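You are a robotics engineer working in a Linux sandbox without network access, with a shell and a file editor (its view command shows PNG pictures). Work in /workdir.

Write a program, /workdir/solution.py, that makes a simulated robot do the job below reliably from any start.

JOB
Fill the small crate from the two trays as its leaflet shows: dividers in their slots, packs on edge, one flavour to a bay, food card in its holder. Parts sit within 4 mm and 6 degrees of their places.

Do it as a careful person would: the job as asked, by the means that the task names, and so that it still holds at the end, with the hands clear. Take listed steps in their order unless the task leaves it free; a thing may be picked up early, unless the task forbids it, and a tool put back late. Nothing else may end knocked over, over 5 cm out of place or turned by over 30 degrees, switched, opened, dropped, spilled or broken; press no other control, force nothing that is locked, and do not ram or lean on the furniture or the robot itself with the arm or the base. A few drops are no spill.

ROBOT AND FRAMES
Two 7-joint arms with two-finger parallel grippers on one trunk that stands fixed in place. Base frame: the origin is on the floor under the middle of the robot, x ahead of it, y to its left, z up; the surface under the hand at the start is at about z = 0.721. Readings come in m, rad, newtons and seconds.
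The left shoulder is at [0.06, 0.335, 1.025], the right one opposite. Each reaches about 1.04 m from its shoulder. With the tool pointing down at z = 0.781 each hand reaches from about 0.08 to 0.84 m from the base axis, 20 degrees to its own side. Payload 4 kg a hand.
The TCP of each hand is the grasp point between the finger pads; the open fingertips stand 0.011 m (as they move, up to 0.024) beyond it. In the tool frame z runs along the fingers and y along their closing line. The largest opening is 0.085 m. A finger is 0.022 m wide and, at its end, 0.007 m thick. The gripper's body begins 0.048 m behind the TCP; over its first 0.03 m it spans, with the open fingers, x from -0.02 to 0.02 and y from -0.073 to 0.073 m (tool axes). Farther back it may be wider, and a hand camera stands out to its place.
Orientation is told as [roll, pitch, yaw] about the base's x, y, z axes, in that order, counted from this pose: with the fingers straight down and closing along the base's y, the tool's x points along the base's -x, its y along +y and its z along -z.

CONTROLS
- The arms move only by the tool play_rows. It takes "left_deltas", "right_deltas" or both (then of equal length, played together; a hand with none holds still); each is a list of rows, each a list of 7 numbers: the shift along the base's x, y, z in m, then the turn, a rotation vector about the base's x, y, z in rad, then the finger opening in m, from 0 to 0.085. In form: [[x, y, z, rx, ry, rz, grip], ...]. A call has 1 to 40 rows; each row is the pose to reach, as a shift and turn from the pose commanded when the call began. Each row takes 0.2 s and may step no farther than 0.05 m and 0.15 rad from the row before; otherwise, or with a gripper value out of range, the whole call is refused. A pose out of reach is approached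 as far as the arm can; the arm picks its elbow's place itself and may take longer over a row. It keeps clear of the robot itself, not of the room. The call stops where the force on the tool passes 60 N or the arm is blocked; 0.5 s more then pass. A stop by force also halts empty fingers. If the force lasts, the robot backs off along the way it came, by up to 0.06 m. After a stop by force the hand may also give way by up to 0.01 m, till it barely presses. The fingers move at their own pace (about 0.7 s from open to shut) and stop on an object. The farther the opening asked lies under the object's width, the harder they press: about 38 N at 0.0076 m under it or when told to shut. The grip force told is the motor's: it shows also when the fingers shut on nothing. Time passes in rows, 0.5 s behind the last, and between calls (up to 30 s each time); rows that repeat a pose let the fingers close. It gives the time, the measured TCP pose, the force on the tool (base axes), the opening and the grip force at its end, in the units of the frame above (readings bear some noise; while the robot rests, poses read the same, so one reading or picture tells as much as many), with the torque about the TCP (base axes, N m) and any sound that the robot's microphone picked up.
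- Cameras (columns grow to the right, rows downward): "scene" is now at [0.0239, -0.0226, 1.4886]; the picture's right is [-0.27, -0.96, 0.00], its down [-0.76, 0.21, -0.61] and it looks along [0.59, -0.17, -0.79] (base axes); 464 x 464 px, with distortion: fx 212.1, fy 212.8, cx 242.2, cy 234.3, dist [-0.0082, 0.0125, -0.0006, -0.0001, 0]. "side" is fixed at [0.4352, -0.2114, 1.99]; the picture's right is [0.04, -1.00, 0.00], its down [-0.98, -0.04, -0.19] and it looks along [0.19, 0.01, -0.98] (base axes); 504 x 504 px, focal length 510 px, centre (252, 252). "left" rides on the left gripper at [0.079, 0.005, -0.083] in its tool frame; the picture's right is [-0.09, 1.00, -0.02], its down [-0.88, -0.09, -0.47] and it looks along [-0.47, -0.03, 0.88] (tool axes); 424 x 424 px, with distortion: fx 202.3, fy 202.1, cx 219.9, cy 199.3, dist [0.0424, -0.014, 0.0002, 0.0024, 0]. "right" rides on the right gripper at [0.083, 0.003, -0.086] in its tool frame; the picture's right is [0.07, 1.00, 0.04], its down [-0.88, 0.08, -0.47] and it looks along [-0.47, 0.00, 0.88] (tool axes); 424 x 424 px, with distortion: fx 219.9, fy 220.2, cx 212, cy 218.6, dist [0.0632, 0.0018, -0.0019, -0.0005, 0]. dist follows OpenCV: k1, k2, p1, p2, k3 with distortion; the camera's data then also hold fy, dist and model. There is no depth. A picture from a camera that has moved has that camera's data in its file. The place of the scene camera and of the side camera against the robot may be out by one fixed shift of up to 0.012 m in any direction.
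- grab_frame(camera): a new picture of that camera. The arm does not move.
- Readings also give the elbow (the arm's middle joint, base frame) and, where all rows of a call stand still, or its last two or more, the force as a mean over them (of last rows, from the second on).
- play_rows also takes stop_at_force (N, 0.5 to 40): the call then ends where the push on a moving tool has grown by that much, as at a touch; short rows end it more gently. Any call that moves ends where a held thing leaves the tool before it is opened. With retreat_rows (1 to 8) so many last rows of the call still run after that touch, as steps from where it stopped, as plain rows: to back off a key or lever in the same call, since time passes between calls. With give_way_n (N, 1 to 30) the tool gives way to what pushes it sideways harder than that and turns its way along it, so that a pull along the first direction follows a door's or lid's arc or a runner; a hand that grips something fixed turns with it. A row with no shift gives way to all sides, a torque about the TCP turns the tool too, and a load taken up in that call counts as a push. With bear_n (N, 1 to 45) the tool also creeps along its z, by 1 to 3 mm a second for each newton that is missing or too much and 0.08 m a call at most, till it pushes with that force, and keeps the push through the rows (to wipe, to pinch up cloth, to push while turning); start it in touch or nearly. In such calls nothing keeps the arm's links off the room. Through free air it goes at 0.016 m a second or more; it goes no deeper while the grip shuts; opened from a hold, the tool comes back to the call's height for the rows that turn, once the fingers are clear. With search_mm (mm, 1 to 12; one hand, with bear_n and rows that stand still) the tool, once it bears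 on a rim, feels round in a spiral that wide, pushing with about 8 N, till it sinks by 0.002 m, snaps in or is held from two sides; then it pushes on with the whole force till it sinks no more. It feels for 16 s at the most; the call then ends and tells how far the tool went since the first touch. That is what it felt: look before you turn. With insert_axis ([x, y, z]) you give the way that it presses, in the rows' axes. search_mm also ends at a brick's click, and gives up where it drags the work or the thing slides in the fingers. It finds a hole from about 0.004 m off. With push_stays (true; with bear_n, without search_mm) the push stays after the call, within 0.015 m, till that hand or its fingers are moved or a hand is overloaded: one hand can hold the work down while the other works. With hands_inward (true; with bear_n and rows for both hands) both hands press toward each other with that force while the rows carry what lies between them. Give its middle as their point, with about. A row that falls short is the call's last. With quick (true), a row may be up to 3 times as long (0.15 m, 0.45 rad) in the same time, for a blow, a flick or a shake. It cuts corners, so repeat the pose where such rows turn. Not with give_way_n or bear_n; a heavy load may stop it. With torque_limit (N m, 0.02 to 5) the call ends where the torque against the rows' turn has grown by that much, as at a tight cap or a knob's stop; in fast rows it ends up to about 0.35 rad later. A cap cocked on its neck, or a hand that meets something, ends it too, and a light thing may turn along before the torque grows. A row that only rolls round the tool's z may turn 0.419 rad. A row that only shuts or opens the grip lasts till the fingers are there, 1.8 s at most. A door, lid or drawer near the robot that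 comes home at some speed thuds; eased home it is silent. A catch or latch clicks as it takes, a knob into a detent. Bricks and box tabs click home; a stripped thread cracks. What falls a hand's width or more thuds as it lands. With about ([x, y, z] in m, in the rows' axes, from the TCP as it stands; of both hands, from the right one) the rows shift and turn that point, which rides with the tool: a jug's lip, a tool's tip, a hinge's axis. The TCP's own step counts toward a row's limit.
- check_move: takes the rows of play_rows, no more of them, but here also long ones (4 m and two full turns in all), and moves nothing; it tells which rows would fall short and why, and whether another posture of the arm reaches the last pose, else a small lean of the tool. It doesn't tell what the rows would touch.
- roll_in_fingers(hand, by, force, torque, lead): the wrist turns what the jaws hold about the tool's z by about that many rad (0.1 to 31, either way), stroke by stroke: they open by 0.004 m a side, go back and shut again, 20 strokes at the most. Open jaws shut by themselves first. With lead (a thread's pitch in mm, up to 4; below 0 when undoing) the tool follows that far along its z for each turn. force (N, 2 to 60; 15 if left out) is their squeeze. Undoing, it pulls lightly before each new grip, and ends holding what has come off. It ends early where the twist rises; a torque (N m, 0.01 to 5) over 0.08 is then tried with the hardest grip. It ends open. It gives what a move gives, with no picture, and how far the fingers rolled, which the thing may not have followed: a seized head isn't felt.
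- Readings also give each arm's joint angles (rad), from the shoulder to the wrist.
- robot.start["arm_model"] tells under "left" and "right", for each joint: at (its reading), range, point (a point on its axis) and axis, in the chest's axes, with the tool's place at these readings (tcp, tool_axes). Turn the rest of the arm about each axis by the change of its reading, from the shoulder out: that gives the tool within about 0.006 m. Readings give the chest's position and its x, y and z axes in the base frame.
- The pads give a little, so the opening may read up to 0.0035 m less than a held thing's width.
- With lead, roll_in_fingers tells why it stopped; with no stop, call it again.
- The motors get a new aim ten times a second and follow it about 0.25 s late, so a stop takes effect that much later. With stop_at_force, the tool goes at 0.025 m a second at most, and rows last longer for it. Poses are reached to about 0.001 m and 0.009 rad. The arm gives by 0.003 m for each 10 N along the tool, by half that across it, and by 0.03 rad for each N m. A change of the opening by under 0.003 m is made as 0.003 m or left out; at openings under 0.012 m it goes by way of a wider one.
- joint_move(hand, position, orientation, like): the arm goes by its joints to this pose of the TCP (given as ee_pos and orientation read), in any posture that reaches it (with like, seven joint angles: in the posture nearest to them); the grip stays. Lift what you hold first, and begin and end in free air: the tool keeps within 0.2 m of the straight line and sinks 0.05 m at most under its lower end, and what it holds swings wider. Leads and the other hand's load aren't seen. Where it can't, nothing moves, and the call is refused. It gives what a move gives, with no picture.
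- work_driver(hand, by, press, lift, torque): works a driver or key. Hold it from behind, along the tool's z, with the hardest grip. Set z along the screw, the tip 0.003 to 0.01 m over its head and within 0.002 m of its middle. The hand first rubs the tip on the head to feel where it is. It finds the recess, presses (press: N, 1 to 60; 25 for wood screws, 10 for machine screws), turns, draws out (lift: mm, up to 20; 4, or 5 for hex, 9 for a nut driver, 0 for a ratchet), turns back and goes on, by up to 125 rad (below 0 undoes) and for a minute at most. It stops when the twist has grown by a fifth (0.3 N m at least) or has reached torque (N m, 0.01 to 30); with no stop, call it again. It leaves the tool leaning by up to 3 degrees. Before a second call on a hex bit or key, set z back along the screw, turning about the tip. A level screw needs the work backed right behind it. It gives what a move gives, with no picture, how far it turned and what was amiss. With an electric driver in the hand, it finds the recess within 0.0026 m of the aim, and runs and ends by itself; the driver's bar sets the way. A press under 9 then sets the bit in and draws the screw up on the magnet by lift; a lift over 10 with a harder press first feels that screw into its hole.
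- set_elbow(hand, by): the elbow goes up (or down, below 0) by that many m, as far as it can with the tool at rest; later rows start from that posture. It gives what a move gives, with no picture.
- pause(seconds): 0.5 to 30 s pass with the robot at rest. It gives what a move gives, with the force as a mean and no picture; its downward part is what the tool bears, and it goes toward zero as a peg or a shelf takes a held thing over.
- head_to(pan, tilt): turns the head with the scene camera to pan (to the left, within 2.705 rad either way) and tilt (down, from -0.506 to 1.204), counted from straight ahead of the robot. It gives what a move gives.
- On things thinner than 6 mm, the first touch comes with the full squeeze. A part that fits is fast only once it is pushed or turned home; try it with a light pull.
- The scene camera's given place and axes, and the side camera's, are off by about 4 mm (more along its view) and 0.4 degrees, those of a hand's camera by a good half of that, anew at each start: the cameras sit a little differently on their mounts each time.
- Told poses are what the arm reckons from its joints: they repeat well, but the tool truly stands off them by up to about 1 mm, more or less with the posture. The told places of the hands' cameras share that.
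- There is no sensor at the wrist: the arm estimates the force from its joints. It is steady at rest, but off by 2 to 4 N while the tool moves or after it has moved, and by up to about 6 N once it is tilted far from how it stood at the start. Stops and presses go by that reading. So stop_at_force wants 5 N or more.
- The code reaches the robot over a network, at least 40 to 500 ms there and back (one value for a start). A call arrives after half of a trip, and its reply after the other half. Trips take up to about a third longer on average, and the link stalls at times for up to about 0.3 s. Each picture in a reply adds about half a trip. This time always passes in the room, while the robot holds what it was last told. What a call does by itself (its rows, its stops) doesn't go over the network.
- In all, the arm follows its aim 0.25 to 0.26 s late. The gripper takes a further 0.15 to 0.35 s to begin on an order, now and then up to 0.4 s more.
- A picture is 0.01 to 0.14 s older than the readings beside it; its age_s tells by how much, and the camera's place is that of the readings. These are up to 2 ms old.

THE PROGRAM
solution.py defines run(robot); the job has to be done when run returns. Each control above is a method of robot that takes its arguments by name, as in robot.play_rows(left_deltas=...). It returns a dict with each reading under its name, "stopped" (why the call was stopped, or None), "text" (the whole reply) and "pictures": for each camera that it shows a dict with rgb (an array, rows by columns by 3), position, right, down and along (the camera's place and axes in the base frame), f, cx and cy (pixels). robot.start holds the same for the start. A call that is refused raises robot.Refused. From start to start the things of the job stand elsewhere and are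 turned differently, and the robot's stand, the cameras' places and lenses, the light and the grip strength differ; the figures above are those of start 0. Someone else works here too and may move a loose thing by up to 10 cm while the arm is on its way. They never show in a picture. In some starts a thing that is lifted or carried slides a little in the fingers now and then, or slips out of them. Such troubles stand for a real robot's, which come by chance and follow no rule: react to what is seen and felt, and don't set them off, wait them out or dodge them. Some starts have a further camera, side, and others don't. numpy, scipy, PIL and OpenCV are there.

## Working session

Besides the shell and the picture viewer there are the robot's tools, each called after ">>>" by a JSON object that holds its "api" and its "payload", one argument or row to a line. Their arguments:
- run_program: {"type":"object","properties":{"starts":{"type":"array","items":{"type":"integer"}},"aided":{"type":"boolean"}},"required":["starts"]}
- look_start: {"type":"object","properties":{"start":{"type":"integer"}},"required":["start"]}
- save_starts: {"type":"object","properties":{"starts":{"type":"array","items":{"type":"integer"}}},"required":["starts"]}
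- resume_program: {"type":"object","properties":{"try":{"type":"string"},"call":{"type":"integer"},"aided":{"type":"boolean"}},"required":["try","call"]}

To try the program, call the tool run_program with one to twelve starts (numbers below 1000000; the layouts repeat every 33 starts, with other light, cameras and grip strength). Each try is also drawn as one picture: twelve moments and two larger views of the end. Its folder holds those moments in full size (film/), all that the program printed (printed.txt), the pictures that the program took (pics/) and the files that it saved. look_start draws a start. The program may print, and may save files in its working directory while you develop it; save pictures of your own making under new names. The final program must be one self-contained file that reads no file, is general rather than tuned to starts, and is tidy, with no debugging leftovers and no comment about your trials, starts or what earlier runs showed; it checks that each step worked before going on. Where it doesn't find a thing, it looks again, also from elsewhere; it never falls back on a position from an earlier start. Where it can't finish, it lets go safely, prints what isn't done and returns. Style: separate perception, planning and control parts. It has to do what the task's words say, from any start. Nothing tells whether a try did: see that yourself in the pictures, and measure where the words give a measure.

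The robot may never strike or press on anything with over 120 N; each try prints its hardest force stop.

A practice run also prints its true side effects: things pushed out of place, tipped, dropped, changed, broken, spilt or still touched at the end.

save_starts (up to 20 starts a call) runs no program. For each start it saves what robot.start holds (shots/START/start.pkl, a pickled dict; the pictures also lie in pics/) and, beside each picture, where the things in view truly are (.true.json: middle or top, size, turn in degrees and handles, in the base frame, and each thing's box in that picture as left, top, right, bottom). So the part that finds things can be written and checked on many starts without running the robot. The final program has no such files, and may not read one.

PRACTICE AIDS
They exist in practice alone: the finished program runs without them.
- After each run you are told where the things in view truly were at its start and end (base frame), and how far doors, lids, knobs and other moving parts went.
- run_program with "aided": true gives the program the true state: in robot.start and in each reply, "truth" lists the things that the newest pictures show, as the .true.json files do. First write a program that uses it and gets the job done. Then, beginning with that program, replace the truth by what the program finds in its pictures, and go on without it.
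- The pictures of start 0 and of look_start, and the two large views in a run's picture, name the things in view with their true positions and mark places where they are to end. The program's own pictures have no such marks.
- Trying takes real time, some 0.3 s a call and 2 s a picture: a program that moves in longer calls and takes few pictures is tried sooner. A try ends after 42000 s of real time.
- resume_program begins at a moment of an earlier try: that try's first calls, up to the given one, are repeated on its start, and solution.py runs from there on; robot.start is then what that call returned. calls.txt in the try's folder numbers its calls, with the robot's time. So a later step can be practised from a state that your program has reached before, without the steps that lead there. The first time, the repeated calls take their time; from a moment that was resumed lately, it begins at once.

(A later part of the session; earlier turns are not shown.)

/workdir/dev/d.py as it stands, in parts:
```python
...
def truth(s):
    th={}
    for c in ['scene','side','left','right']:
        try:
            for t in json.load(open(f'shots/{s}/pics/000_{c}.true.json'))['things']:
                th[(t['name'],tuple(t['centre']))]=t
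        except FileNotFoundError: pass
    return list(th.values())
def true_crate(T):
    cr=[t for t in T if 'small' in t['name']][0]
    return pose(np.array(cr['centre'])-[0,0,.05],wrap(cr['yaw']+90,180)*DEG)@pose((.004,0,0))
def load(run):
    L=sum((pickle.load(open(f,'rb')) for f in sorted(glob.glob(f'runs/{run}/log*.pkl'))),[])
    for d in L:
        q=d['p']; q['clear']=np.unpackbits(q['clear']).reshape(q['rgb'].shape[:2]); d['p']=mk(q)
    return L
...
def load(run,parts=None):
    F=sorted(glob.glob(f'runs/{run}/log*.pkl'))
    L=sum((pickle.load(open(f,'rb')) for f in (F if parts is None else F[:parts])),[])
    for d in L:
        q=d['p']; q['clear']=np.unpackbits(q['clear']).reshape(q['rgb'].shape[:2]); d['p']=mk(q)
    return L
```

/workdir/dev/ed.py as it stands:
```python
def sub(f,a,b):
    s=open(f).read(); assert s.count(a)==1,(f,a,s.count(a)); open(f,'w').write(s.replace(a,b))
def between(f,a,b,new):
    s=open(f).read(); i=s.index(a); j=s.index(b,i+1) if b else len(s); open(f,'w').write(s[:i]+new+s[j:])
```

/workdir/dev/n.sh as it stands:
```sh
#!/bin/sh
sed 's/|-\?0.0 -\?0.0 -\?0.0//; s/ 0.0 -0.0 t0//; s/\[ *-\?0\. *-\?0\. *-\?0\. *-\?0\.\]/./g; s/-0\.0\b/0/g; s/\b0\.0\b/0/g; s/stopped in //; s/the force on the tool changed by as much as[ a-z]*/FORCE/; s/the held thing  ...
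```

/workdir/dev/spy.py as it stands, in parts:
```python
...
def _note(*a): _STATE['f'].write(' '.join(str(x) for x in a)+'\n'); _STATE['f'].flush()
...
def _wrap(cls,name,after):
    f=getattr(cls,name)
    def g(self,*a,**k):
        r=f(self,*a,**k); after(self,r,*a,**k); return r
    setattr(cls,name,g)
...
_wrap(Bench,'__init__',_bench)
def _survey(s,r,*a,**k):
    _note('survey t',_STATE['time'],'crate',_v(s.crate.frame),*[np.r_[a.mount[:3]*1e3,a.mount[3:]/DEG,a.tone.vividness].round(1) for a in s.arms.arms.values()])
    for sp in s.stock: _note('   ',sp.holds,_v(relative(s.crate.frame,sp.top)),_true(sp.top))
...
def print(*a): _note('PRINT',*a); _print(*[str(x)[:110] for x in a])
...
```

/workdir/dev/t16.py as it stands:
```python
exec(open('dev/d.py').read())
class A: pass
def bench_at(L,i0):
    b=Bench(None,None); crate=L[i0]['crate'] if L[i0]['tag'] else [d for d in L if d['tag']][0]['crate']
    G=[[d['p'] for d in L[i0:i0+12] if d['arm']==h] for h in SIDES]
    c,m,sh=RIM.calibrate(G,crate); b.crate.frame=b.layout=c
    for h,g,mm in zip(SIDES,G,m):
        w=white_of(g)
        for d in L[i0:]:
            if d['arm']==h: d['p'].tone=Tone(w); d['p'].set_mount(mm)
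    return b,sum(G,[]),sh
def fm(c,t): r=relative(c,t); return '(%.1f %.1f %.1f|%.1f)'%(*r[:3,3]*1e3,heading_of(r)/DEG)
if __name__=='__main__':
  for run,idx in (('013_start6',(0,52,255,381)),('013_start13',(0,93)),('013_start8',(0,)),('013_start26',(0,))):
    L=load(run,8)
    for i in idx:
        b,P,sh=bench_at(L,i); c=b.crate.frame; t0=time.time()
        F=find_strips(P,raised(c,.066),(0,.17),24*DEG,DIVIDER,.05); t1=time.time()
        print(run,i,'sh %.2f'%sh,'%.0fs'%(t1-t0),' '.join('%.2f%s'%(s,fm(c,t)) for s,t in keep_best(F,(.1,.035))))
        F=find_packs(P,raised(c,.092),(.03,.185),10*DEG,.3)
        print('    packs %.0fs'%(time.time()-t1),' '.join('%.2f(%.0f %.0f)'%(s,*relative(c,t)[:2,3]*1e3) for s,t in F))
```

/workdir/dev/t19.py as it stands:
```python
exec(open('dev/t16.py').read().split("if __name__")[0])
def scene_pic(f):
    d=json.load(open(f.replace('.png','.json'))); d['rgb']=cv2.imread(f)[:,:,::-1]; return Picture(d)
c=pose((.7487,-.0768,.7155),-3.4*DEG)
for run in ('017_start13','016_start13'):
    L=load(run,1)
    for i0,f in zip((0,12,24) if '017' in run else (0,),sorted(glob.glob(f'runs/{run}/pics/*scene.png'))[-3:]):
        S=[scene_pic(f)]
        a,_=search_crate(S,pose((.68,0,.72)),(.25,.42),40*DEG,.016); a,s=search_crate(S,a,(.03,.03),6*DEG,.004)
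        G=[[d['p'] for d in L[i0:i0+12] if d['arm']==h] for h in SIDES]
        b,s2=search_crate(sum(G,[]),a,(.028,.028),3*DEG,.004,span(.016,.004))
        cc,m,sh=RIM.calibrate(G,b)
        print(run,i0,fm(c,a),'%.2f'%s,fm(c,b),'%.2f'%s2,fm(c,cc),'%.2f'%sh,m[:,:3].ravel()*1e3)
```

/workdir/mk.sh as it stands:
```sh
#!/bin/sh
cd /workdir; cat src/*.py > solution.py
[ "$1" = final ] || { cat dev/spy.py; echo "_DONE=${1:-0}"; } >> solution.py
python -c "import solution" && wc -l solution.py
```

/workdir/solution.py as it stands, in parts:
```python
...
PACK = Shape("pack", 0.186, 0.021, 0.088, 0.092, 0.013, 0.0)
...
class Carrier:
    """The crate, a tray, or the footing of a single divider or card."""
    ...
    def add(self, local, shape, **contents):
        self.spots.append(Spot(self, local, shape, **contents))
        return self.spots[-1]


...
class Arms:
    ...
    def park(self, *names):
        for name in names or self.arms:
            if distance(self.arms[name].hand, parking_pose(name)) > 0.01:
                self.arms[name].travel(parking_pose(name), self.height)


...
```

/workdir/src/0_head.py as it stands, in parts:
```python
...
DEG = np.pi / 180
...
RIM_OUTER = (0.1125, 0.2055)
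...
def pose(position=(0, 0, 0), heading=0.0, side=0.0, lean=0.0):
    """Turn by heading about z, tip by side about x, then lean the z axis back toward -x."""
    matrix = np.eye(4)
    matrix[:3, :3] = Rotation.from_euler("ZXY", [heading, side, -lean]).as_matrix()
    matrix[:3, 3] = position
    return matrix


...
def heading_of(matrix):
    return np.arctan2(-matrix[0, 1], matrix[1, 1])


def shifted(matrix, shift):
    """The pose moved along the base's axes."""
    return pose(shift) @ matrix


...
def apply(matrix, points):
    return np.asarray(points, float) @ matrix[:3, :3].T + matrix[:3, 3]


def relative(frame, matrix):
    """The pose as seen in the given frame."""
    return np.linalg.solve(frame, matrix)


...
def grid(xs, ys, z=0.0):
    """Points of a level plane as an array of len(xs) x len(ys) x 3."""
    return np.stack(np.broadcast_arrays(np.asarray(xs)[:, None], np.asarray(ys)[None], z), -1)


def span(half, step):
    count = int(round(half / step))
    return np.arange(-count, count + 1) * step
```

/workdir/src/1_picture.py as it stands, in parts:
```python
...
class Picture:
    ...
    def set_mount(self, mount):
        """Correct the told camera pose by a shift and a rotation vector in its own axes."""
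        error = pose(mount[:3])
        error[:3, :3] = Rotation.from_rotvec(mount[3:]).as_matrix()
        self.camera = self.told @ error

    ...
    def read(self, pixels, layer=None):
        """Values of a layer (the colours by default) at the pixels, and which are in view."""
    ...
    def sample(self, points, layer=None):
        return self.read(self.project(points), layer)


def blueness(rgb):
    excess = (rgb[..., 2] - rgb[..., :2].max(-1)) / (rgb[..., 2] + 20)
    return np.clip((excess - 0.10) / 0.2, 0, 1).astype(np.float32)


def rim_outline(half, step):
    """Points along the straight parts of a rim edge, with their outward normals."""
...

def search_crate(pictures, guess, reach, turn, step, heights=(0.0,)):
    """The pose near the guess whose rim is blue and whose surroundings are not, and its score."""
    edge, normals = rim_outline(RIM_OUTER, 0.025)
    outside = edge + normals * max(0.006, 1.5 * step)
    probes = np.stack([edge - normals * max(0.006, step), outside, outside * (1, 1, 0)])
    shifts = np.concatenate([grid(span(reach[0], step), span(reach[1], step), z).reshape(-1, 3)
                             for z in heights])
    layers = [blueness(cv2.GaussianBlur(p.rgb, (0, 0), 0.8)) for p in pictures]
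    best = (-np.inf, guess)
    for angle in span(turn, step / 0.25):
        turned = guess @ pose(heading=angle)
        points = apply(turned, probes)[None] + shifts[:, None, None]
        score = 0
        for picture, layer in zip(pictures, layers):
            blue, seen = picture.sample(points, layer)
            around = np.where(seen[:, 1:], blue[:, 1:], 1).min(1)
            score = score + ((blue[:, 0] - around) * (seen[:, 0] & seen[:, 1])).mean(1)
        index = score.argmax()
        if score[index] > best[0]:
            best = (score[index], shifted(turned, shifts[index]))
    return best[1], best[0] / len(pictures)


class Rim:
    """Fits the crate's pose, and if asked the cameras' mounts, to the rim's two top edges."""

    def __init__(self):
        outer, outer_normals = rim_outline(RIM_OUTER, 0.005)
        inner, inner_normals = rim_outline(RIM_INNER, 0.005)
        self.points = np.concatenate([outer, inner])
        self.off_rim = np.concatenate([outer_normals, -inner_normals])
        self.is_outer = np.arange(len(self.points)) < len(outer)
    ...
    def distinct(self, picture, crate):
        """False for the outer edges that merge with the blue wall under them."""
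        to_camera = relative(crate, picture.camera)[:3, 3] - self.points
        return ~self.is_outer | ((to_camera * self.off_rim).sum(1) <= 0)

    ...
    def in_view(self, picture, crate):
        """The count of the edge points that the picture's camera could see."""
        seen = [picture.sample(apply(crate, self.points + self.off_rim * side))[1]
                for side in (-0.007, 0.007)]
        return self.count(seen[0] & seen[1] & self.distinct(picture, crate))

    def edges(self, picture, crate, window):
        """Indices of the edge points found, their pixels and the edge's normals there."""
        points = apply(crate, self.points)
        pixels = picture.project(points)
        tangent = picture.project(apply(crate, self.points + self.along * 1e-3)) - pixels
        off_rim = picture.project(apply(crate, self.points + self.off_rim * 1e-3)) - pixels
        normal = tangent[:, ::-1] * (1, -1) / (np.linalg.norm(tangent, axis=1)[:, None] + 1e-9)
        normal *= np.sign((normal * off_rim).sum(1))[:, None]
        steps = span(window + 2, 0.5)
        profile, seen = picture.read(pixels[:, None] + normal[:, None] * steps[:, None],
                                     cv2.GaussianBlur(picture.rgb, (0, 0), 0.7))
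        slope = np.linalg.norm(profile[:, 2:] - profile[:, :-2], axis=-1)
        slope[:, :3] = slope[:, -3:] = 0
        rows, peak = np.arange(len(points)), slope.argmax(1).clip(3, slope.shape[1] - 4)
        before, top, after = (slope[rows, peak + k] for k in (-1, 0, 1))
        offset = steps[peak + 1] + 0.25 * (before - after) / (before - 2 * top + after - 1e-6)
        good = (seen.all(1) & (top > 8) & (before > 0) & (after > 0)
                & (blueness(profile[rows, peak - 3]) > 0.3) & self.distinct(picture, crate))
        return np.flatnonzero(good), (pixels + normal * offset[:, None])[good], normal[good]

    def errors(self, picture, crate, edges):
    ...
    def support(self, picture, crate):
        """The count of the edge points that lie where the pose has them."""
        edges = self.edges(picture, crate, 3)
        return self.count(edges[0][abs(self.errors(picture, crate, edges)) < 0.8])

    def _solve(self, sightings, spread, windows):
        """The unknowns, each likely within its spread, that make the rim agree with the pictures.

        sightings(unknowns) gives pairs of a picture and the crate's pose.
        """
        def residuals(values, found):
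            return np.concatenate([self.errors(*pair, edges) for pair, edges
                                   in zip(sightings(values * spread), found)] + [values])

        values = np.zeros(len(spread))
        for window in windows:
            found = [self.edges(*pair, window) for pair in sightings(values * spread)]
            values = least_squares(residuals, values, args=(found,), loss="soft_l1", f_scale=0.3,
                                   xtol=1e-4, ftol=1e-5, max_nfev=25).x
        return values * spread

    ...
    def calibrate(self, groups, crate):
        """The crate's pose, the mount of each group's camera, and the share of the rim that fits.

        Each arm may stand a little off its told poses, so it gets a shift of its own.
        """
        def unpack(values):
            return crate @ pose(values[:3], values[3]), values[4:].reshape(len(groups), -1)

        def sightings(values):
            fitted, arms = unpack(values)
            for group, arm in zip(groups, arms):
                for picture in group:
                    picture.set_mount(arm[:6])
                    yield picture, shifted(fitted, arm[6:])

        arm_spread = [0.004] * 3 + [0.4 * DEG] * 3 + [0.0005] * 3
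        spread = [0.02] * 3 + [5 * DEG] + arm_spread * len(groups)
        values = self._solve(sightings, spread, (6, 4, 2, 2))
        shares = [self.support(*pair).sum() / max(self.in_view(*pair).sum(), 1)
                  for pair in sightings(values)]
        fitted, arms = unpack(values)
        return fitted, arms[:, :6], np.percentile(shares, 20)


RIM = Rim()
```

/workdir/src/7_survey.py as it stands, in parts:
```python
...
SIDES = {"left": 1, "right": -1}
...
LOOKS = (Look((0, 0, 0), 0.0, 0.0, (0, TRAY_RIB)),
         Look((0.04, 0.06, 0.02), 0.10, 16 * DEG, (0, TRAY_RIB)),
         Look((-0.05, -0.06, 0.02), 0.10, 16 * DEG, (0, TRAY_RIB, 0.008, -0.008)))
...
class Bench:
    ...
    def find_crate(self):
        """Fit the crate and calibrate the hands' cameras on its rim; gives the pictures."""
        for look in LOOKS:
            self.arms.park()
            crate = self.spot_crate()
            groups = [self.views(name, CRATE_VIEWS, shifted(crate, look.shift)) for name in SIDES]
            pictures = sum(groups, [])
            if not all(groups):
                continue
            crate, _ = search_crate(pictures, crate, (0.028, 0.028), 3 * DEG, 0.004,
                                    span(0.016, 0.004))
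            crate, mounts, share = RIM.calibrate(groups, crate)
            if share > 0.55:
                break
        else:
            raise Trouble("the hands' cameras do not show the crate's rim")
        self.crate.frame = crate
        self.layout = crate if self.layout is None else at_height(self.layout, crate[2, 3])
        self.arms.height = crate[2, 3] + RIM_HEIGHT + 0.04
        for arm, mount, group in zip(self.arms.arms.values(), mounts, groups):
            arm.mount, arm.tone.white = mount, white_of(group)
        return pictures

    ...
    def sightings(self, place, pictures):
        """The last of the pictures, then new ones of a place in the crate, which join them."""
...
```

```bash
cd /workdir; python - <<'EOF'
exec(open('dev/ed.py').read())
f='src/1_picture.py'
between(f,'def search_crate','class Rim','''def search_crate(pictures, guess, reach, turn, step, heights=(0.0,)):
    """The pose near the guess whose rim is blue and whose surroundings are not, and its score."""
    edge, normals = rim_outline(RIM_OUTER, 0.025)
    on_rim, beside = edge - normals * max(0.006, step), edge + normals * max(0.006, 1.5 * step)
    shifts = np.concatenate([grid(span(reach[0], step), span(reach[1], step), z).reshape(-1, 3)
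                             for z in heights])
    layers = [blueness(cv2.GaussianBlur(p.rgb, (0, 0), 0.8)) for p in pictures]
    best = (-np.inf, guess)
    for angle in span(turn, step / 0.25):
        turned = guess @ pose(heading=angle)
        score = 0
        for picture, layer in zip(pictures, layers):
            wall_shows = ((relative(turned, picture.camera)[:3, 3] - edge) * normals).sum(1) > 0
            probes = np.stack([on_rim, np.where(wall_shows[:, None], beside * (1, 1, 0), beside)])
            blue, seen = picture.sample(apply(turned, probes) + shifts[:, None, None], layer)
            score = score + ((blue[:, 0] - blue[:, 1]) * seen.all(1)).mean(1)
        index = score.argmax()
        if score[index] > best[0]:
            best = (score[index], shifted(turned, shifts[index]))
    return best[1], best[0] / len(pictures)


''')
EOF
python dev/t19.py
cat > dev/t20.py <<'EOF'
exec(open('dev/t19.py').read().split("c=pose")[0])
R=[]
for d in sorted(glob.glob('shots/*'),key=lambda d:int(d[6:])):
    s=int(d[6:]); c=true_crate(truth(s)); S=[scene_pic(d+'/pics/000_scene.png')]
    a,_=search_crate(S,pose((.68,0,.72)),(.25,.42),40*DEG,.016); a,sc=search_crate(S,a,(.03,.03),6*DEG,.004)
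    r=relative(c,a); R.append([s,*r[:3,3]*1e3,heading_of(r)/DEG,sc])
R=np.array(R); print(len(R)); print(R.min(0),R.max(0)); print(R[np.argsort(R[:,5])[:4]])
EOF
python dev/t20.py
```

```text
017_start13 0 (11.5 -2.5 4.5|0.6) 0.82 (-0.7 0.8 0.5|0.6) 0.65 (0.0 0.4 0.4|0.1) 0.84 [ 1.81  2.26 -2.16 -0.2   0.64 -1.52]
017_start13 12 (11.5 -2.5 4.5|0.6) 0.82 (-0.5 -3.2 0.5|0.6) 0.62 (0.2 0.4 0.1|-0.0) 0.88 [ 1.12  2.01 -1.96 -0.08  0.55 -1.18]
017_start13 24 (11.5 -2.5 4.5|0.6) 0.82 (-0.7 0.8 0.5|0.6) 0.63 (-0.0 0.3 0.4|-0.0) 0.85 [ 1.64  2.17 -3.01 -0.46  0.32 -0.94]
016_start13 0 (11.5 -2.5 4.5|0.6) 0.82 (-0.5 -3.2 0.5|0.6) 0.65 (0.1 0.4 0.0|-0.0) 0.83 [ 1.59  2.21 -2.18 -0.38 -0.13 -0.96]
33
[  0.   -14.4  -19.56  -9.    -1.58   0.61] [32.   26.   11.48 10.    2.25  0.93]
[[18.   18.81 -5.8  -5.   -0.17  0.61]
 [17.    9.34 -0.23  2.    1.58  0.62]
 [19.   -9.77 -1.93  8.   -0.17  0.65]
 [11.   12.82  3.18 -1.   -0.58  0.66]]
```

```bash
cd /workdir; sed -i 's/crate, (0.028, 0.028), 3 \* DEG, 0.004,/crate, (0.04, 0.032), 4 * DEG, 0.004,/; s/span(0.016, 0.004))/span(0.02, 0.004))/' src/7_survey.py; cat > dev/t21.py <<'EOF'
exec(open('dev/t16.py').read().split("if __name__")[0])
rng=np.random.default_rng(0)
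for run in sys.argv[1:]:
    L=load(run,1); T=[d for d in L if d['tag']]
    c=T[0]['crate'] if T else pose((.7487,-.0768,.7155),-3.4*DEG)
    G=[[d['p'] for d in L[:12] if d['arm']==h] for h in SIDES]
    out=[]
    for k in range(4):
        for p in sum(G,[]): p.set_mount(np.zeros(6))
        a=c@pose(rng.uniform(-1,1,3)*(.025,.02,.012),rng.uniform(-2,2)*DEG); t0=time.time()
        b,s2=search_crate(sum(G,[]),a,(.04,.032),4*DEG,.004,span(.02,.004)); t1=time.time()
        cc,m,sh=RIM.calibrate(G,b)
        out.append('%s>%.2f'%(fm(c,b),sh))
    print(run,*out,'%.1f %.1f'%(t1-t0,time.time()-t1),[round(RIM.calibrate(G,c@pose((.004,-.004,z),DEG))[2],2).item() for z in (-.008,-.004,.004,.008)])
EOF
(python dev/t21.py 013_start6 013_start8 017_start13 > v/o1.txt & python dev/t21.py 013_start13 013_start26 > v/o2.txt; wait); cat v/o1.txt v/o2.txt
```

```text
013_start6 (20.5 -36.4 1.0|1.7)>0.01 (18.0 44.7 -1.4|4.6)>0.09 (17.9 22.3 -4.4|1.7)>0.06 (23.0 -38.4 1.5|2.4)>0.01 2.9 1.6 [0.04, 0.04, 0.04, 0.04]
013_start8 (-1.8 1.2 3.2|-0.3)>0.87 (0.0 1.5 0.1|-0.3)>0.87 (1.7 -0.7 3.9|-0.8)>0.87 (1.4 1.8 0.5|0.5)>0.87 3.0 2.7 [0.48, 0.47, 0.87, 0.87]
017_start13 (-1.6 -2.2 0.6|0.2)>0.84 (0.2 -0.4 -1.6|-0.6)>0.84 (-0.9 0.6 -1.7|0.3)>0.84 (-0.5 -0.1 -2.5|-0.4)>0.84 2.0 0.5 [0.57, 0.84, 0.84, 0.84]
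013_start13 (-1.6 -1.7 1.0|0.8)>0.89 (0.6 -0.4 2.6|0.9)>0.89 (-0.7 -2.8 -0.4|0.8)>0.89 (1.0 -3.6 1.5|0.5)>0.89 3.0 1.1 [0.55, 0.89, 0.89, 0.89]
013_start26 (1.7 0.7 3.2|-1.2)>0.87 (-0.3 1.0 0.1|-1.2)>0.86 (-1.4 0.7 -0.1|-0.8)>0.86 (-0.1 -0.4 0.5|-1.4)>0.86 3.9 1.1 [0.45, 0.6, 0.35, 0.86]
```

```bash
cd /workdir; python - <<'EOF'
exec(open('dev/ed.py').read())
f='src/1_picture.py'
sub(f,'''                & (blueness(profile[rows, peak - 3]) > 0.3) & self.distinct(picture, crate))
''','''                & (blueness(profile[rows, peak - 3]) > 0.3) & self.distinct(picture, crate)
                & (self.is_outer | (window < 7)))
''')
sub(f,'''their pixels and the edge's normals there."""''','''their pixels and the edge's normals there.

        A wide window leaves out the inner edges, which it would mix up with the walls' slits.
        """''')
sub(f,'spread, (6, 4, 2, 2))','spread, (12, 8, 4, 3, 2, 2))')
EOF
sed -i 's/L=load(run,1)/L=load(run,2)/' dev/t21.py
(python dev/t21.py 013_start6 013_start8 017_start13 > v/o1.txt & python dev/t21.py 013_start13 013_start26 > v/o2.txt; wait); cat v/o1.txt v/o2.txt
```

```text
013_start6 (0.1 -0.1 -3.0|-0.1)>0.87 (1.5 2.4 -1.4|0.0)>0.87 (-0.2 1.6 -0.4|-0.2)>0.87 (0.4 0.1 -2.5|-0.4)>0.87 2.9 4.1 [0.41, 0.87, 0.87, 0.87]
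013_start8 (-1.8 1.2 3.2|-0.3)>0.87 (0.0 1.5 0.1|-0.3)>0.87 (1.7 -0.7 3.9|-0.8)>0.87 (1.4 1.8 0.5|0.5)>0.64 3.3 2.6 [0.66, 0.66, 0.87, 0.87]
017_start13 (-1.6 -2.2 0.6|0.2)>0.83 (0.2 -0.4 -1.6|-0.6)>0.68 (-0.9 0.6 -1.7|0.3)>0.68 (-0.5 -0.1 -2.5|-0.4)>0.68 1.9 1.0 [0.46, 0.46, 0.68, 0.68]
013_start13 (-1.6 -1.7 1.0|0.8)>0.89 (0.6 -0.4 2.6|0.9)>0.89 (-0.7 -2.8 -0.4|0.8)>0.89 (1.0 -3.6 1.5|0.5)>0.89 3.2 2.9 [0.89, 0.89, 0.89, 0.89]
013_start26 (1.7 0.7 3.2|-1.2)>0.86 (-0.3 1.0 0.1|-1.2)>0.86 (-1.4 0.7 -0.1|-0.8)>0.86 (-0.1 -0.4 0.5|-1.4)>0.86 2.9 2.0 [0.44, 0.61, 0.86, 0.86]
```

```bash
cd /workdir; python - <<'EOF'
exec(open('dev/ed.py').read())
f='src/1_picture.py'
sub(f,''' & self.distinct(picture, crate)
                & (self.is_outer | (window < 7)))
''',''' & self.distinct(picture, crate))
''')
sub(f,'''

        A wide window leaves out the inner edges, which it would mix up with the walls' slits.
        """''','"""')
sub(f,'def _solve(self, sightings, spread, windows):','def _solve(self, sightings, spread, windows, first=0.0):')
sub(f,'        values = np.zeros(len(spread))\n','        values = first / np.array(spread)\n')
between(f,'        arm_spread = ','\n\nRIM = ','''        def share(values):
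            return np.percentile([self.support(*pair).sum() / max(self.in_view(*pair).sum(), 1)
                                  for pair in sightings(values)], 20)

        arm_spread = [0.004] * 3 + [0.4 * DEG] * 3 + [0.0005] * 3
        spread = [0.02] * 3 + [5 * DEG] + arm_spread * len(groups)
        best = max((self._solve(sightings, spread, (6, 4, 3, 2, 2), np.eye(len(spread))[2] * height)
                    for height in (-0.003, 0.002, 0.007)), key=share)
        fitted, arms = unpack(best)
        return fitted, arms[:, :6], share(best)
''')
sub(f,'''so it gets a shift of its own.
''','''so it gets a shift of its own. The fit
        starts from several heights and leaves the pictures with the best mounts.
''')
f='src/7_survey.py'
sub(f,'''        for look in LOOKS:
            self.arms.park()''','''        for look, enough in zip(LOOKS, (0.75, 0.65, 0.5)):
            self.arms.park()''')
sub(f,'share > 0.55','share > enough')
sub('dev/spy.py',"def _survey(","_wrap(Rim,'calibrate',lambda s,r,*a:_note('calib share %.2f'%r[2]))\ndef _survey(")
EOF
(python dev/t21.py 013_start6 013_start8 017_start13 > v/o1.txt & python dev/t21.py 013_start13 013_start26 > v/o2.txt; wait); cat v/o1.txt v/o2.txt | sed 's/([^)]*)//g'
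./mk.sh 18; cat >> solution.py <<'EOF'
def _mem(s,r,*a):
    c=pose((.7478,-.0768,.7159),-3.2*DEG); t=Carrier(c@pose((-.0451,.3815,.0915),82.8*DEG),True)
    for k in range(-4,4): t.add(pose((0,-.04*k,0)),PACK)
    s.trays['left']=t
_wrap(Bench,'__init__',_mem)
EOF
```

```text
013_start6 >0.87 >0.87 >0.87 >0.87 3.0 8.1 [0.87, 0.87, 0.87, 0.87]
013_start8 >0.87 >0.87 >0.87 >0.87 2.9 12.1 [0.87, 0.87, 0.87, 0.87]
017_start13 >0.84 >0.84 >0.84 >0.84 2.1 2.0 [0.84, 0.84, 0.84, 0.84]
013_start13 >0.89 >0.89 >0.89 >0.89 3.1 7.9 [0.89, 0.89, 0.89, 0.89]
013_start26 >0.87 >0.86 >0.87 >0.86 2.9 14.6 [0.44, 0.42, 0.86, 0.87]
1669 solution.py
```

>>> {"api": "resume_program", "payload": {
  "try": "013_start13",
  "call": 310
}}

```text
start 13: the program ran to its end; ended at 1145 s after 125 calls; force stops 0; side effects: none; picture: runs/018_start13/film.png
truly, at the start (base frame, m): small blue crate middle [0.745, -0.075, 0.765], turned -93.0 degrees; card divider middle [0.594, 0.042, 0.752], turned -93.0 degrees; card divider middle [0.582, -0.173, 0.752], turned 87.0 degrees; card divider middle [0.565, 0.044, 0.752], turned -93.0 degrees; card divider middle [0.553, -0.172, 0.752], turned 87.0 degrees; food card middle [0.541, -0.059, 0.756], turned 85.0 degrees; vanilla tray pack middle [0.567, 0.333, 0.763], turned -100.0 degrees; strawberry tray pack middle [0.607, 0.326, 0.763], turned -100.0 degrees; pandan tray pack middle [0.646, 0.32, 0.763], turned -100.0 degrees; chocolate tray pack middle [0.686, 0.313, 0.763], turned -100.0 degrees; strawberry tray pack middle [0.725, 0.306, 0.763], turned -100.0 degrees; orange tray pack middle [0.765, 0.3, 0.763], turned -100.0 degrees; vanilla tray pack middle [0.598, -0.405, 0.763], turned 87.0 degrees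; pandan tray pack middle [0.638, -0.407, 0.763], turned 87.0 degrees; chocolate tray pack middle [0.518, -0.402, 0.763], turned 88.0 degrees; pandan tray pack middle [0.718, -0.41, 0.763], turned -92.0 degrees
truly, at the end (base frame, m): small blue crate middle [0.745, -0.075, 0.765], turned -93.0 degrees; card divider middle [0.742, -0.193, 0.75], turned 177.0 degrees; card divider middle [0.746, -0.115, 0.75], turned -3.0 degrees; card divider middle [0.757, 0.041, 0.75], turned 177.0 degrees; card divider middle [0.752, -0.037, 0.75], turned -3.0 degrees; food card middle [0.632, -0.069, 0.802], turned 87.0 degrees; vanilla tray pack middle [0.747, -0.099, 0.763], turned 177.0 degrees; strawberry tray pack middle [0.76, 0.104, 0.763], turned 177.0 degrees; pandan tray pack middle [0.755, 0.025, 0.763], turned 176.0 degrees; chocolate tray pack middle [0.743, -0.177, 0.763], turned 176.0 degrees; strawberry tray pack middle [0.759, 0.08, 0.763], turned 177.0 degrees; orange tray pack middle [0.74, -0.231, 0.763], turned 177.0 degrees; vanilla tray pack middle [0.751, -0.052, 0.763], turned -4.0 degrees; pandan tray pack middle [0.755, 0.003, 0.763], turned -4.0 degrees; chocolate tray pack middle [0.746, -0.13, 0.763], turned -3.0 degrees; pandan tray pack middle [0.753, -0.022, 0.763], turned 177.0 degrees
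Not in place: food card.
```

```bash
cd /workdir; grep -v 'crate #\|None' runs/018_start13/notes.txt | head -22 | dev/n.sh; tail -1 runs/018_start13/notes.txt
```

```text
calib share 0.84
survey t 980.4 crate 748.8 -76.3 715.3|-3.4 0 0 [ 1.6 2.1 -1.8 0.3 -0.2 0.1 1. ] [-0.2 0.2 -0.8 0.1 -0.1 0.2 1. ]
 food card -206.9 4.8 76.0|88.8 0 0 
 orange 50.7 367.4 109.0|84.2 0 0 
T call 62 t 980.4 orange left lean 5 [ 0. -9. -0. -9.] . [ 51. 367.] > [-206. 400.]
 locate #28 -1.0 0.4 0|-0.2 0 0 fl -0.48
 held #29 0.4 -0.1 -5.5|0.1 0 -0.2 sc 0.87 w 20.5 f 7
 held #30 0.4 -0.5 -4.8|0 0 -0.1 sc 0.89 w 20.5 f 7
 locate #31 0 0 0 fl -0.48
T call 76 t 1020.6 orange right lean 25 [ 0. -3. -3. -0.] . [-207. 401.] > [ -0. -180.]
 locate #32 0 0 0 fl -0.48
 held #33 0.6 0.1 -2.0|-0.1 0 -0.3 sc 0.69 w 20.5 f 7
 held #34 1.1 -0.1 -3.3|-0.2 0 -0.3 sc 0.74 w 20.5 f 7
 locate #35 orange pack 3 -0.3 -0.1 0|-0.2 0 0 fl -0.48
T call 90 t 1055.1 food card right lean 20 . . [-207. 5.] > [-116. 0.]
 locate #36 0 3.5 0|0.6 0 0
 held #37 0 0 0 w 2.3 f 26
 locate #38 food card NONE
 locate #39 food card NONE
 locate #40 food card NONE
 locate #41 food card 0 1.5 0
 locate #42 food card NONE
end t 1144.6 cpu 57.357461491 err [(0.005, [0.43, 0.22, 0.93, 0.29]), (0.036, [0.66, 0.19, 1.41, 0.5])]
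```

```bash
cd /workdir && ls && wc -l src/* && cat mk.sh && cat src/0_head.py src/1_picture.py
```

```text
dev
lm.py
mk.sh
mont.py
pics
runs
shots
solution.py
src
start0
tr.py
up.py
v
  136 src/0_head.py
  244 src/1_picture.py
  305 src/2_parts.py
   63 src/4_reach.py
  164 src/5_plan.py
  148 src/6_control.py
  284 src/7_survey.py
  237 src/8_job.py
 1581 total
#!/bin/sh
cd /workdir; cat src/*.py > solution.py
[ "$1" = final ] || { cat dev/spy.py; echo "_DONE=${1:-0}"; } >> solution.py
python -c "import solution" && wc -l solution.py
"""Fill the small crate as its leaflet shows: dividers, packs by flavour, food card.

Lengths are in metres and angles in radians. A pose is a 4 x 4 matrix in the base frame.
The crate's frame lies on the table under the middle of its rim, y along its length.
A part's frame lies in the middle of its top edge, x along that edge and z up.
A hand's frame lies between the shut fingertips, x toward its camera and z toward its wrist.
"""
from collections import namedtuple
from copy import copy
from dataclasses import dataclass, field
from functools import cache, cached_property
from heapq import heappop, heappush
from itertools import product

import cv2
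import numpy as np
from scipy.ndimage import uniform_filter1d
from scipy.optimize import least_squares, linear_sum_assignment, minimize
from scipy.spatial.transform import Rotation

DEG = np.pi / 180

# ======================================================================================
# The things of the job and the robot's build
# ======================================================================================

# least_lean: how far the hand has to lean for its camera to see the far end of the held part.
Shape = namedtuple("Shape", "name length thickness height rest_top grip_depth least_lean")
DIVIDER = Shape("divider", 0.197, 0.004, 0.062, 0.068, 0.015, 10 * DEG)
PACK = Shape("pack", 0.186, 0.021, 0.088, 0.092, 0.013, 0.0)
CARD = Shape("food card", 0.110, 0.002, 0.070, 0.076, 0.015, 20 * DEG)

# The bays from left to right, as the leaflet shows them with the card holder in front.
FLAVOURS = ("strawberry", "pandan", "vanilla", "chocolate", "orange")
ALLOWED_SHIFT, ALLOWED_TURN = 0.004, 6 * DEG

RIM_HEIGHT = 0.099
RIM_OUTER = (0.1125, 0.2055)
RIM_INNER = (0.1004, 0.1934)
CRATE_FLOOR = 0.004
SLOTS_Y = (0.117, 0.039, -0.039, -0.117)
BAYS_Y = (0.156, 0.078, 0.0, -0.078, -0.156)
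BAY_PITCH = 0.0243
HOLDER_X, HOLDER_TOP = -0.1165, 0.122
TRAY_RIB = 0.016

TABLE_GUESS, WORK_AHEAD = 0.72, 0.68
SHOULDERS = {"left": np.array([0.06, 0.335, 1.025]), "right": np.array([0.06, -0.335, 1.025])}
UPPER_ARM, FOREARM, HAND_LENGTH = 0.421, 0.314, 0.333
TIP_BEYOND_TCP = 0.024
FINGER_WIDTH = 0.022
WIDE_OPEN = 0.085


# ======================================================================================
# Geometry
# ======================================================================================

def pose(position=(0, 0, 0), heading=0.0, side=0.0, lean=0.0):
    """Turn by heading about z, tip by side about x, then lean the z axis back toward -x."""
    matrix = np.eye(4)
    matrix[:3, :3] = Rotation.from_euler("ZXY", [heading, side, -lean]).as_matrix()
    matrix[:3, 3] = position
    return matrix


def angles_of(matrix):
    """Heading, side and lean of a pose."""
    return Rotation.from_matrix(matrix[:3, :3]).as_euler("ZXY") * (1, 1, -1)


def heading_of(matrix):
    return np.arctan2(-matrix[0, 1], matrix[1, 1])


def shifted(matrix, shift):
    """The pose moved along the base's axes."""
    return pose(shift) @ matrix


def raised(matrix, height):
    return shifted(matrix, (0, 0, height))


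def at_height(matrix, height):
    return raised(matrix, height - matrix[2, 3])


def apply(matrix, points):
    return np.asarray(points, float) @ matrix[:3, :3].T + matrix[:3, 3]


def relative(frame, matrix):
    """The pose as seen in the given frame."""
    return np.linalg.solve(frame, matrix)


def facing(top, like):
    """The part's pose, end for end if that brings it nearer to the other."""
    return top if top[:3, 0] @ like[:3, 0] >= 0 else top @ pose(heading=np.pi)


def turn_between(first, second):
    return Rotation.from_matrix(second[:3, :3] @ first[:3, :3].T).as_rotvec()


def between(first, second, share):
    matrix = first + (second - first) * share
    turn = Rotation.from_rotvec(turn_between(first, second) * share)
    matrix[:3, :3] = turn.as_matrix() @ first[:3, :3]
    return matrix


def distance(first, second):
    return np.linalg.norm(first[:3, 3] - second[:3, 3])


def apart(first, second, gaps):
    """Whether the first pose lies off the second by more than the gaps along its x or y."""
    return (abs(relative(second, first)[:2, 3]) > gaps).any()


def wrap(angle, period=2 * np.pi):
    return (angle + period / 2) % period - period / 2


def grid(xs, ys, z=0.0):
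    """Points of a level plane as an array of len(xs) x len(ys) x 3."""
    return np.stack(np.broadcast_arrays(np.asarray(xs)[:, None], np.asarray(ys)[None], z), -1)


def span(half, step):
    count = int(round(half / step))
    return np.arange(-count, count + 1) * step


# ======================================================================================
# Perception: pictures and the crate
# ======================================================================================

@dataclass
class Tone:
    """How a camera shows colours: its cast and how vivid they come out."""
    white: np.ndarray = field(default_factory=lambda: np.ones(3))
    vividness: float = 1.0


class Picture:
    """A camera picture that can be read at points of the room."""

    def __init__(self, data, hand=None, opening=0.0, mount=np.zeros(6), tone=None):
        self.rgb = np.asarray(data["rgb"], np.float32)
        self.focal = np.array([data["f"], data.get("fy", data["f"])])
        self.centre = np.array([data["cx"], data["cy"]]) - 0.5
        self.dist = data.get("dist", (0, 0, 0, 0, 0))
        self.told = pose(data["position"])
        axes = np.array([data["right"], data["down"], data["along"]]).T
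        self.told[:3, :3] = Rotation.from_matrix(axes).as_matrix()
        self.hand, self.tone = hand, tone
        self.set_mount(mount)
        self.clear = np.ones(self.rgb.shape[:2], np.float32)
        if hand is not None:
            self._mask_gripper(opening)

    @cached_property
    def grey(self):
        return np.log(cv2.GaussianBlur(self.rgb[..., :2].mean(-1), (0, 0), 0.5) + 20)

    def set_mount(self, mount):
        """Correct the told camera pose by a shift and a rotation vector in its own axes."""
        error = pose(mount[:3])
        error[:3, :3] = Rotation.from_rotvec(mount[3:]).as_matrix()
        self.camera = self.told @ error

    def _mask_gripper(self, opening):
        gap = opening / 2 - 0.001
        tip = 0.013 * (opening / WIDE_OPEN) ** 3 - 0.003
        finger = [(0.013, gap, tip), (0.013, gap + 0.012, tip),
                  (0.016, gap, 0.045), (0.016, gap + 0.016, 0.045)]
        links = [(0.018, gap, tip + 0.036), (0.018, gap + 0.036, tip + 0.04),
                 (0.022, gap - 0.002, 0.09), (0.022, 0.08, 0.095), (0.022, 0.075, 0.065)]
        palm = [(0.02, 0.0, 0.078), (0.02, 0.05, 0.078), (0.035, 0.0, 0.11), (0.035, 0.05, 0.11)]
        for piece, mirror in product((finger, links, palm), (1, -1)):
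            corners = [(x * flip, y * mirror, z) for x, y, z in piece for flip in (1, -1)]
            self._mask(apply(self.hand, corners))

    def _mask(self, corners):
        pixels = self.project(corners, limit=np.inf).clip(-5000, 5000)
        cv2.fillConvexPoly(self.clear, cv2.convexHull(pixels.round().astype(np.int32)), 0)

    def past(self, held, shape):
        """The same picture without what a part hides that has this pose in the hand."""
        picture = copy(self)
        picture.clear = self.clear.copy()
        half = np.array([shape.length / 2 + 0.008, shape.thickness / 2 + 0.002])
        corners = [(*half * (x, y), z)
                   for x, y, z in product((1, -1), (1, -1), (0.002, -shape.height - 0.01))]
        picture._mask(apply(self.hand @ held, corners))
        return picture

    def project(self, points, limit=3.0):
        local = (points - self.camera[:3, 3]) @ self.camera[:3, :3]
        depth = np.maximum(local[..., 2], 1e-3)
        x, y = local[..., 0] / depth, local[..., 1] / depth
        k1, k2, p1, p2, k3 = self.dist
        square = x * x + y * y
        r = np.minimum(square, 3.0)
        gain = 1 + r * (k1 + r * (k2 + r * k3))
        pixels = np.stack([x * gain + 2 * p1 * x * y + p2 * (r + 2 * x * x),
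                           y * gain + p1 * (r + 2 * y * y) + 2 * p2 * x * y], -1)
        pixels = pixels * self.focal + self.centre
        pixels[square > limit] = -1000
        return pixels

    def read(self, pixels, layer=None):
        """Values of a layer (the colours by default) at the pixels, and which are in view."""
        layer = self.rgb if layer is None else layer
        flat = pixels.reshape(-1, 2).astype(np.float32)
        count = len(flat)
        flat = np.pad(flat, ((0, -count % 1024), (0, 0))).reshape(-1, 1024, 2)
        values = cv2.remap(layer, flat, None, cv2.INTER_LINEAR)
        clear = cv2.remap(self.clear, flat, None, cv2.INTER_LINEAR)
        shape = pixels.shape[:-1]
        return (values.reshape(-1, *layer.shape[2:])[:count].reshape(shape + layer.shape[2:]),
                clear.ravel()[:count].reshape(shape) > 0.99)

    def sample(self, points, layer=None):
        return self.read(self.project(points), layer)


def blueness(rgb):
    excess = (rgb[..., 2] - rgb[..., :2].max(-1)) / (rgb[..., 2] + 20)
    return np.clip((excess - 0.10) / 0.2, 0, 1).astype(np.float32)


def rim_outline(half, step):
    """Points along the straight parts of a rim edge, with their outward normals."""
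    points, normals = [], []
    for axis, sign in product((0, 1), (-1, 1)):
        for along in span(RIM_INNER[1 - axis] - 0.006, step):
            point, normal = [along, along, RIM_HEIGHT], [0, 0, 0]
            point[axis], normal[axis] = sign * half[axis], sign
            points.append(point)
            normals.append(normal)
    return np.array(points), np.array(normals, float)


def search_crate(pictures, guess, reach, turn, step, heights=(0.0,)):
    """The pose near the guess whose rim is blue and whose surroundings are not, and its score."""
    edge, normals = rim_outline(RIM_OUTER, 0.025)
    on_rim, beside = edge - normals * max(0.006, step), edge + normals * max(0.006, 1.5 * step)
    shifts = np.concatenate([grid(span(reach[0], step), span(reach[1], step), z).reshape(-1, 3)
                             for z in heights])
    layers = [blueness(cv2.GaussianBlur(p.rgb, (0, 0), 0.8)) for p in pictures]
    best = (-np.inf, guess)
    for angle in span(turn, step / 0.25):
        turned = guess @ pose(heading=angle)
        score = 0
        for picture, layer in zip(pictures, layers):
            wall_shows = ((relative(turned, picture.camera)[:3, 3] - edge) * normals).sum(1) > 0
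            probes = np.stack([on_rim, np.where(wall_shows[:, None], beside * (1, 1, 0), beside)])
            blue, seen = picture.sample(apply(turned, probes) + shifts[:, None, None], layer)
            score = score + ((blue[:, 0] - blue[:, 1]) * seen.all(1)).mean(1)
        index = score.argmax()
        if score[index] > best[0]:
            best = (score[index], shifted(turned, shifts[index]))
    return best[1], best[0] / len(pictures)


class Rim:
    """Fits the crate's pose, and if asked the cameras' mounts, to the rim's two top edges."""

    def __init__(self):
        outer, outer_normals = rim_outline(RIM_OUTER, 0.005)
        inner, inner_normals = rim_outline(RIM_INNER, 0.005)
        self.points = np.concatenate([outer, inner])
        self.off_rim = np.concatenate([outer_normals, -inner_normals])
        self.is_outer = np.arange(len(self.points)) < len(outer)
        self.along = np.cross(self.off_rim, (0, 0, 1))

    def distinct(self, picture, crate):
        """False for the outer edges that merge with the blue wall under them."""
        to_camera = relative(crate, picture.camera)[:3, 3] - self.points
        return ~self.is_outer | ((to_camera * self.off_rim).sum(1) <= 0)

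    def count(self, indices):
        """How many of these points lie on the long sides and how many on the short ones."""
        long_side = self.off_rim[indices, 0] != 0
        return np.array([long_side.sum(), (~long_side).sum()])

    def in_view(self, picture, crate):
        """The count of the edge points that the picture's camera could see."""
        seen = [picture.sample(apply(crate, self.points + self.off_rim * side))[1]
                for side in (-0.007, 0.007)]
        return self.count(seen[0] & seen[1] & self.distinct(picture, crate))

    def edges(self, picture, crate, window):
        """Indices of the edge points found, their pixels and the edge's normals there."""
        points = apply(crate, self.points)
        pixels = picture.project(points)
        tangent = picture.project(apply(crate, self.points + self.along * 1e-3)) - pixels
        off_rim = picture.project(apply(crate, self.points + self.off_rim * 1e-3)) - pixels
        normal = tangent[:, ::-1] * (1, -1) / (np.linalg.norm(tangent, axis=1)[:, None] + 1e-9)
        normal *= np.sign((normal * off_rim).sum(1))[:, None]
        steps = span(window + 2, 0.5)
        profile, seen = picture.read(pixels[:, None] + normal[:, None] * steps[:, None],
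                                     cv2.GaussianBlur(picture.rgb, (0, 0), 0.7))
        slope = np.linalg.norm(profile[:, 2:] - profile[:, :-2], axis=-1)
        slope[:, :3] = slope[:, -3:] = 0
        rows, peak = np.arange(len(points)), slope.argmax(1).clip(3, slope.shape[1] - 4)
        before, top, after = (slope[rows, peak + k] for k in (-1, 0, 1))
        offset = steps[peak + 1] + 0.25 * (before - after) / (before - 2 * top + after - 1e-6)
        good = (seen.all(1) & (top > 8) & (before > 0) & (after > 0)
                & (blueness(profile[rows, peak - 3]) > 0.3) & self.distinct(picture, crate))
        return np.flatnonzero(good), (pixels + normal * offset[:, None])[good], normal[good]

    def errors(self, picture, crate, edges):
        indices, pixels, normals = edges
        return ((picture.project(apply(crate, self.points[indices])) - pixels) * normals).sum(1)

    def support(self, picture, crate):
        """The count of the edge points that lie where the pose has them."""
        edges = self.edges(picture, crate, 3)
        return self.count(edges[0][abs(self.errors(picture, crate, edges)) < 0.8])

    def _solve(self, sightings, spread, windows, first=0.0):
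        """The unknowns, each likely within its spread, that make the rim agree with the pictures.

        sightings(unknowns) gives pairs of a picture and the crate's pose.
        """
        def residuals(values, found):
            return np.concatenate([self.errors(*pair, edges) for pair, edges
                                   in zip(sightings(values * spread), found)] + [values])

        values = first / np.array(spread)
        for window in windows:
            found = [self.edges(*pair, window) for pair in sightings(values * spread)]
            values = least_squares(residuals, values, args=(found,), loss="soft_l1", f_scale=0.3,
                                   xtol=1e-4, ftol=1e-5, max_nfev=25).x
        return values * spread

    def fit(self, picture, crate, windows):
        """The crate's pose at the same height, seeking its edges within the windows' pixels."""
        def moved(values):
            return crate @ pose((*values[:2], 0), values[2])

        return moved(self._solve(lambda values: [(picture, moved(values))],
                                 (0.02, 0.02, 5 * DEG), windows))

    def calibrate(self, groups, crate):
        """The crate's pose, the mount of each group's camera, and the share of the rim that fits.

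        Each arm may stand a little off its told poses, so it gets a shift of its own. The fit
        starts from several heights and leaves the pictures with the best mounts.
        """
        def unpack(values):
            return crate @ pose(values[:3], values[3]), values[4:].reshape(len(groups), -1)

        def sightings(values):
            fitted, arms = unpack(values)
            for group, arm in zip(groups, arms):
                for picture in group:
                    picture.set_mount(arm[:6])
                    yield picture, shifted(fitted, arm[6:])

        def share(values):
            return np.percentile([self.support(*pair).sum() / max(self.in_view(*pair).sum(), 1)
                                  for pair in sightings(values)], 20)

        arm_spread = [0.004] * 3 + [0.4 * DEG] * 3 + [0.0005] * 3
        spread = [0.02] * 3 + [5 * DEG] + arm_spread * len(groups)
        best = max((self._solve(sightings, spread, (6, 4, 3, 2, 2), np.eye(len(spread))[2] * height)
                    for height in (-0.003, 0.002, 0.007)), key=share)
        fitted, arms = unpack(best)
        return fitted, arms[:, :6], share(best)


RIM = Rim()
```

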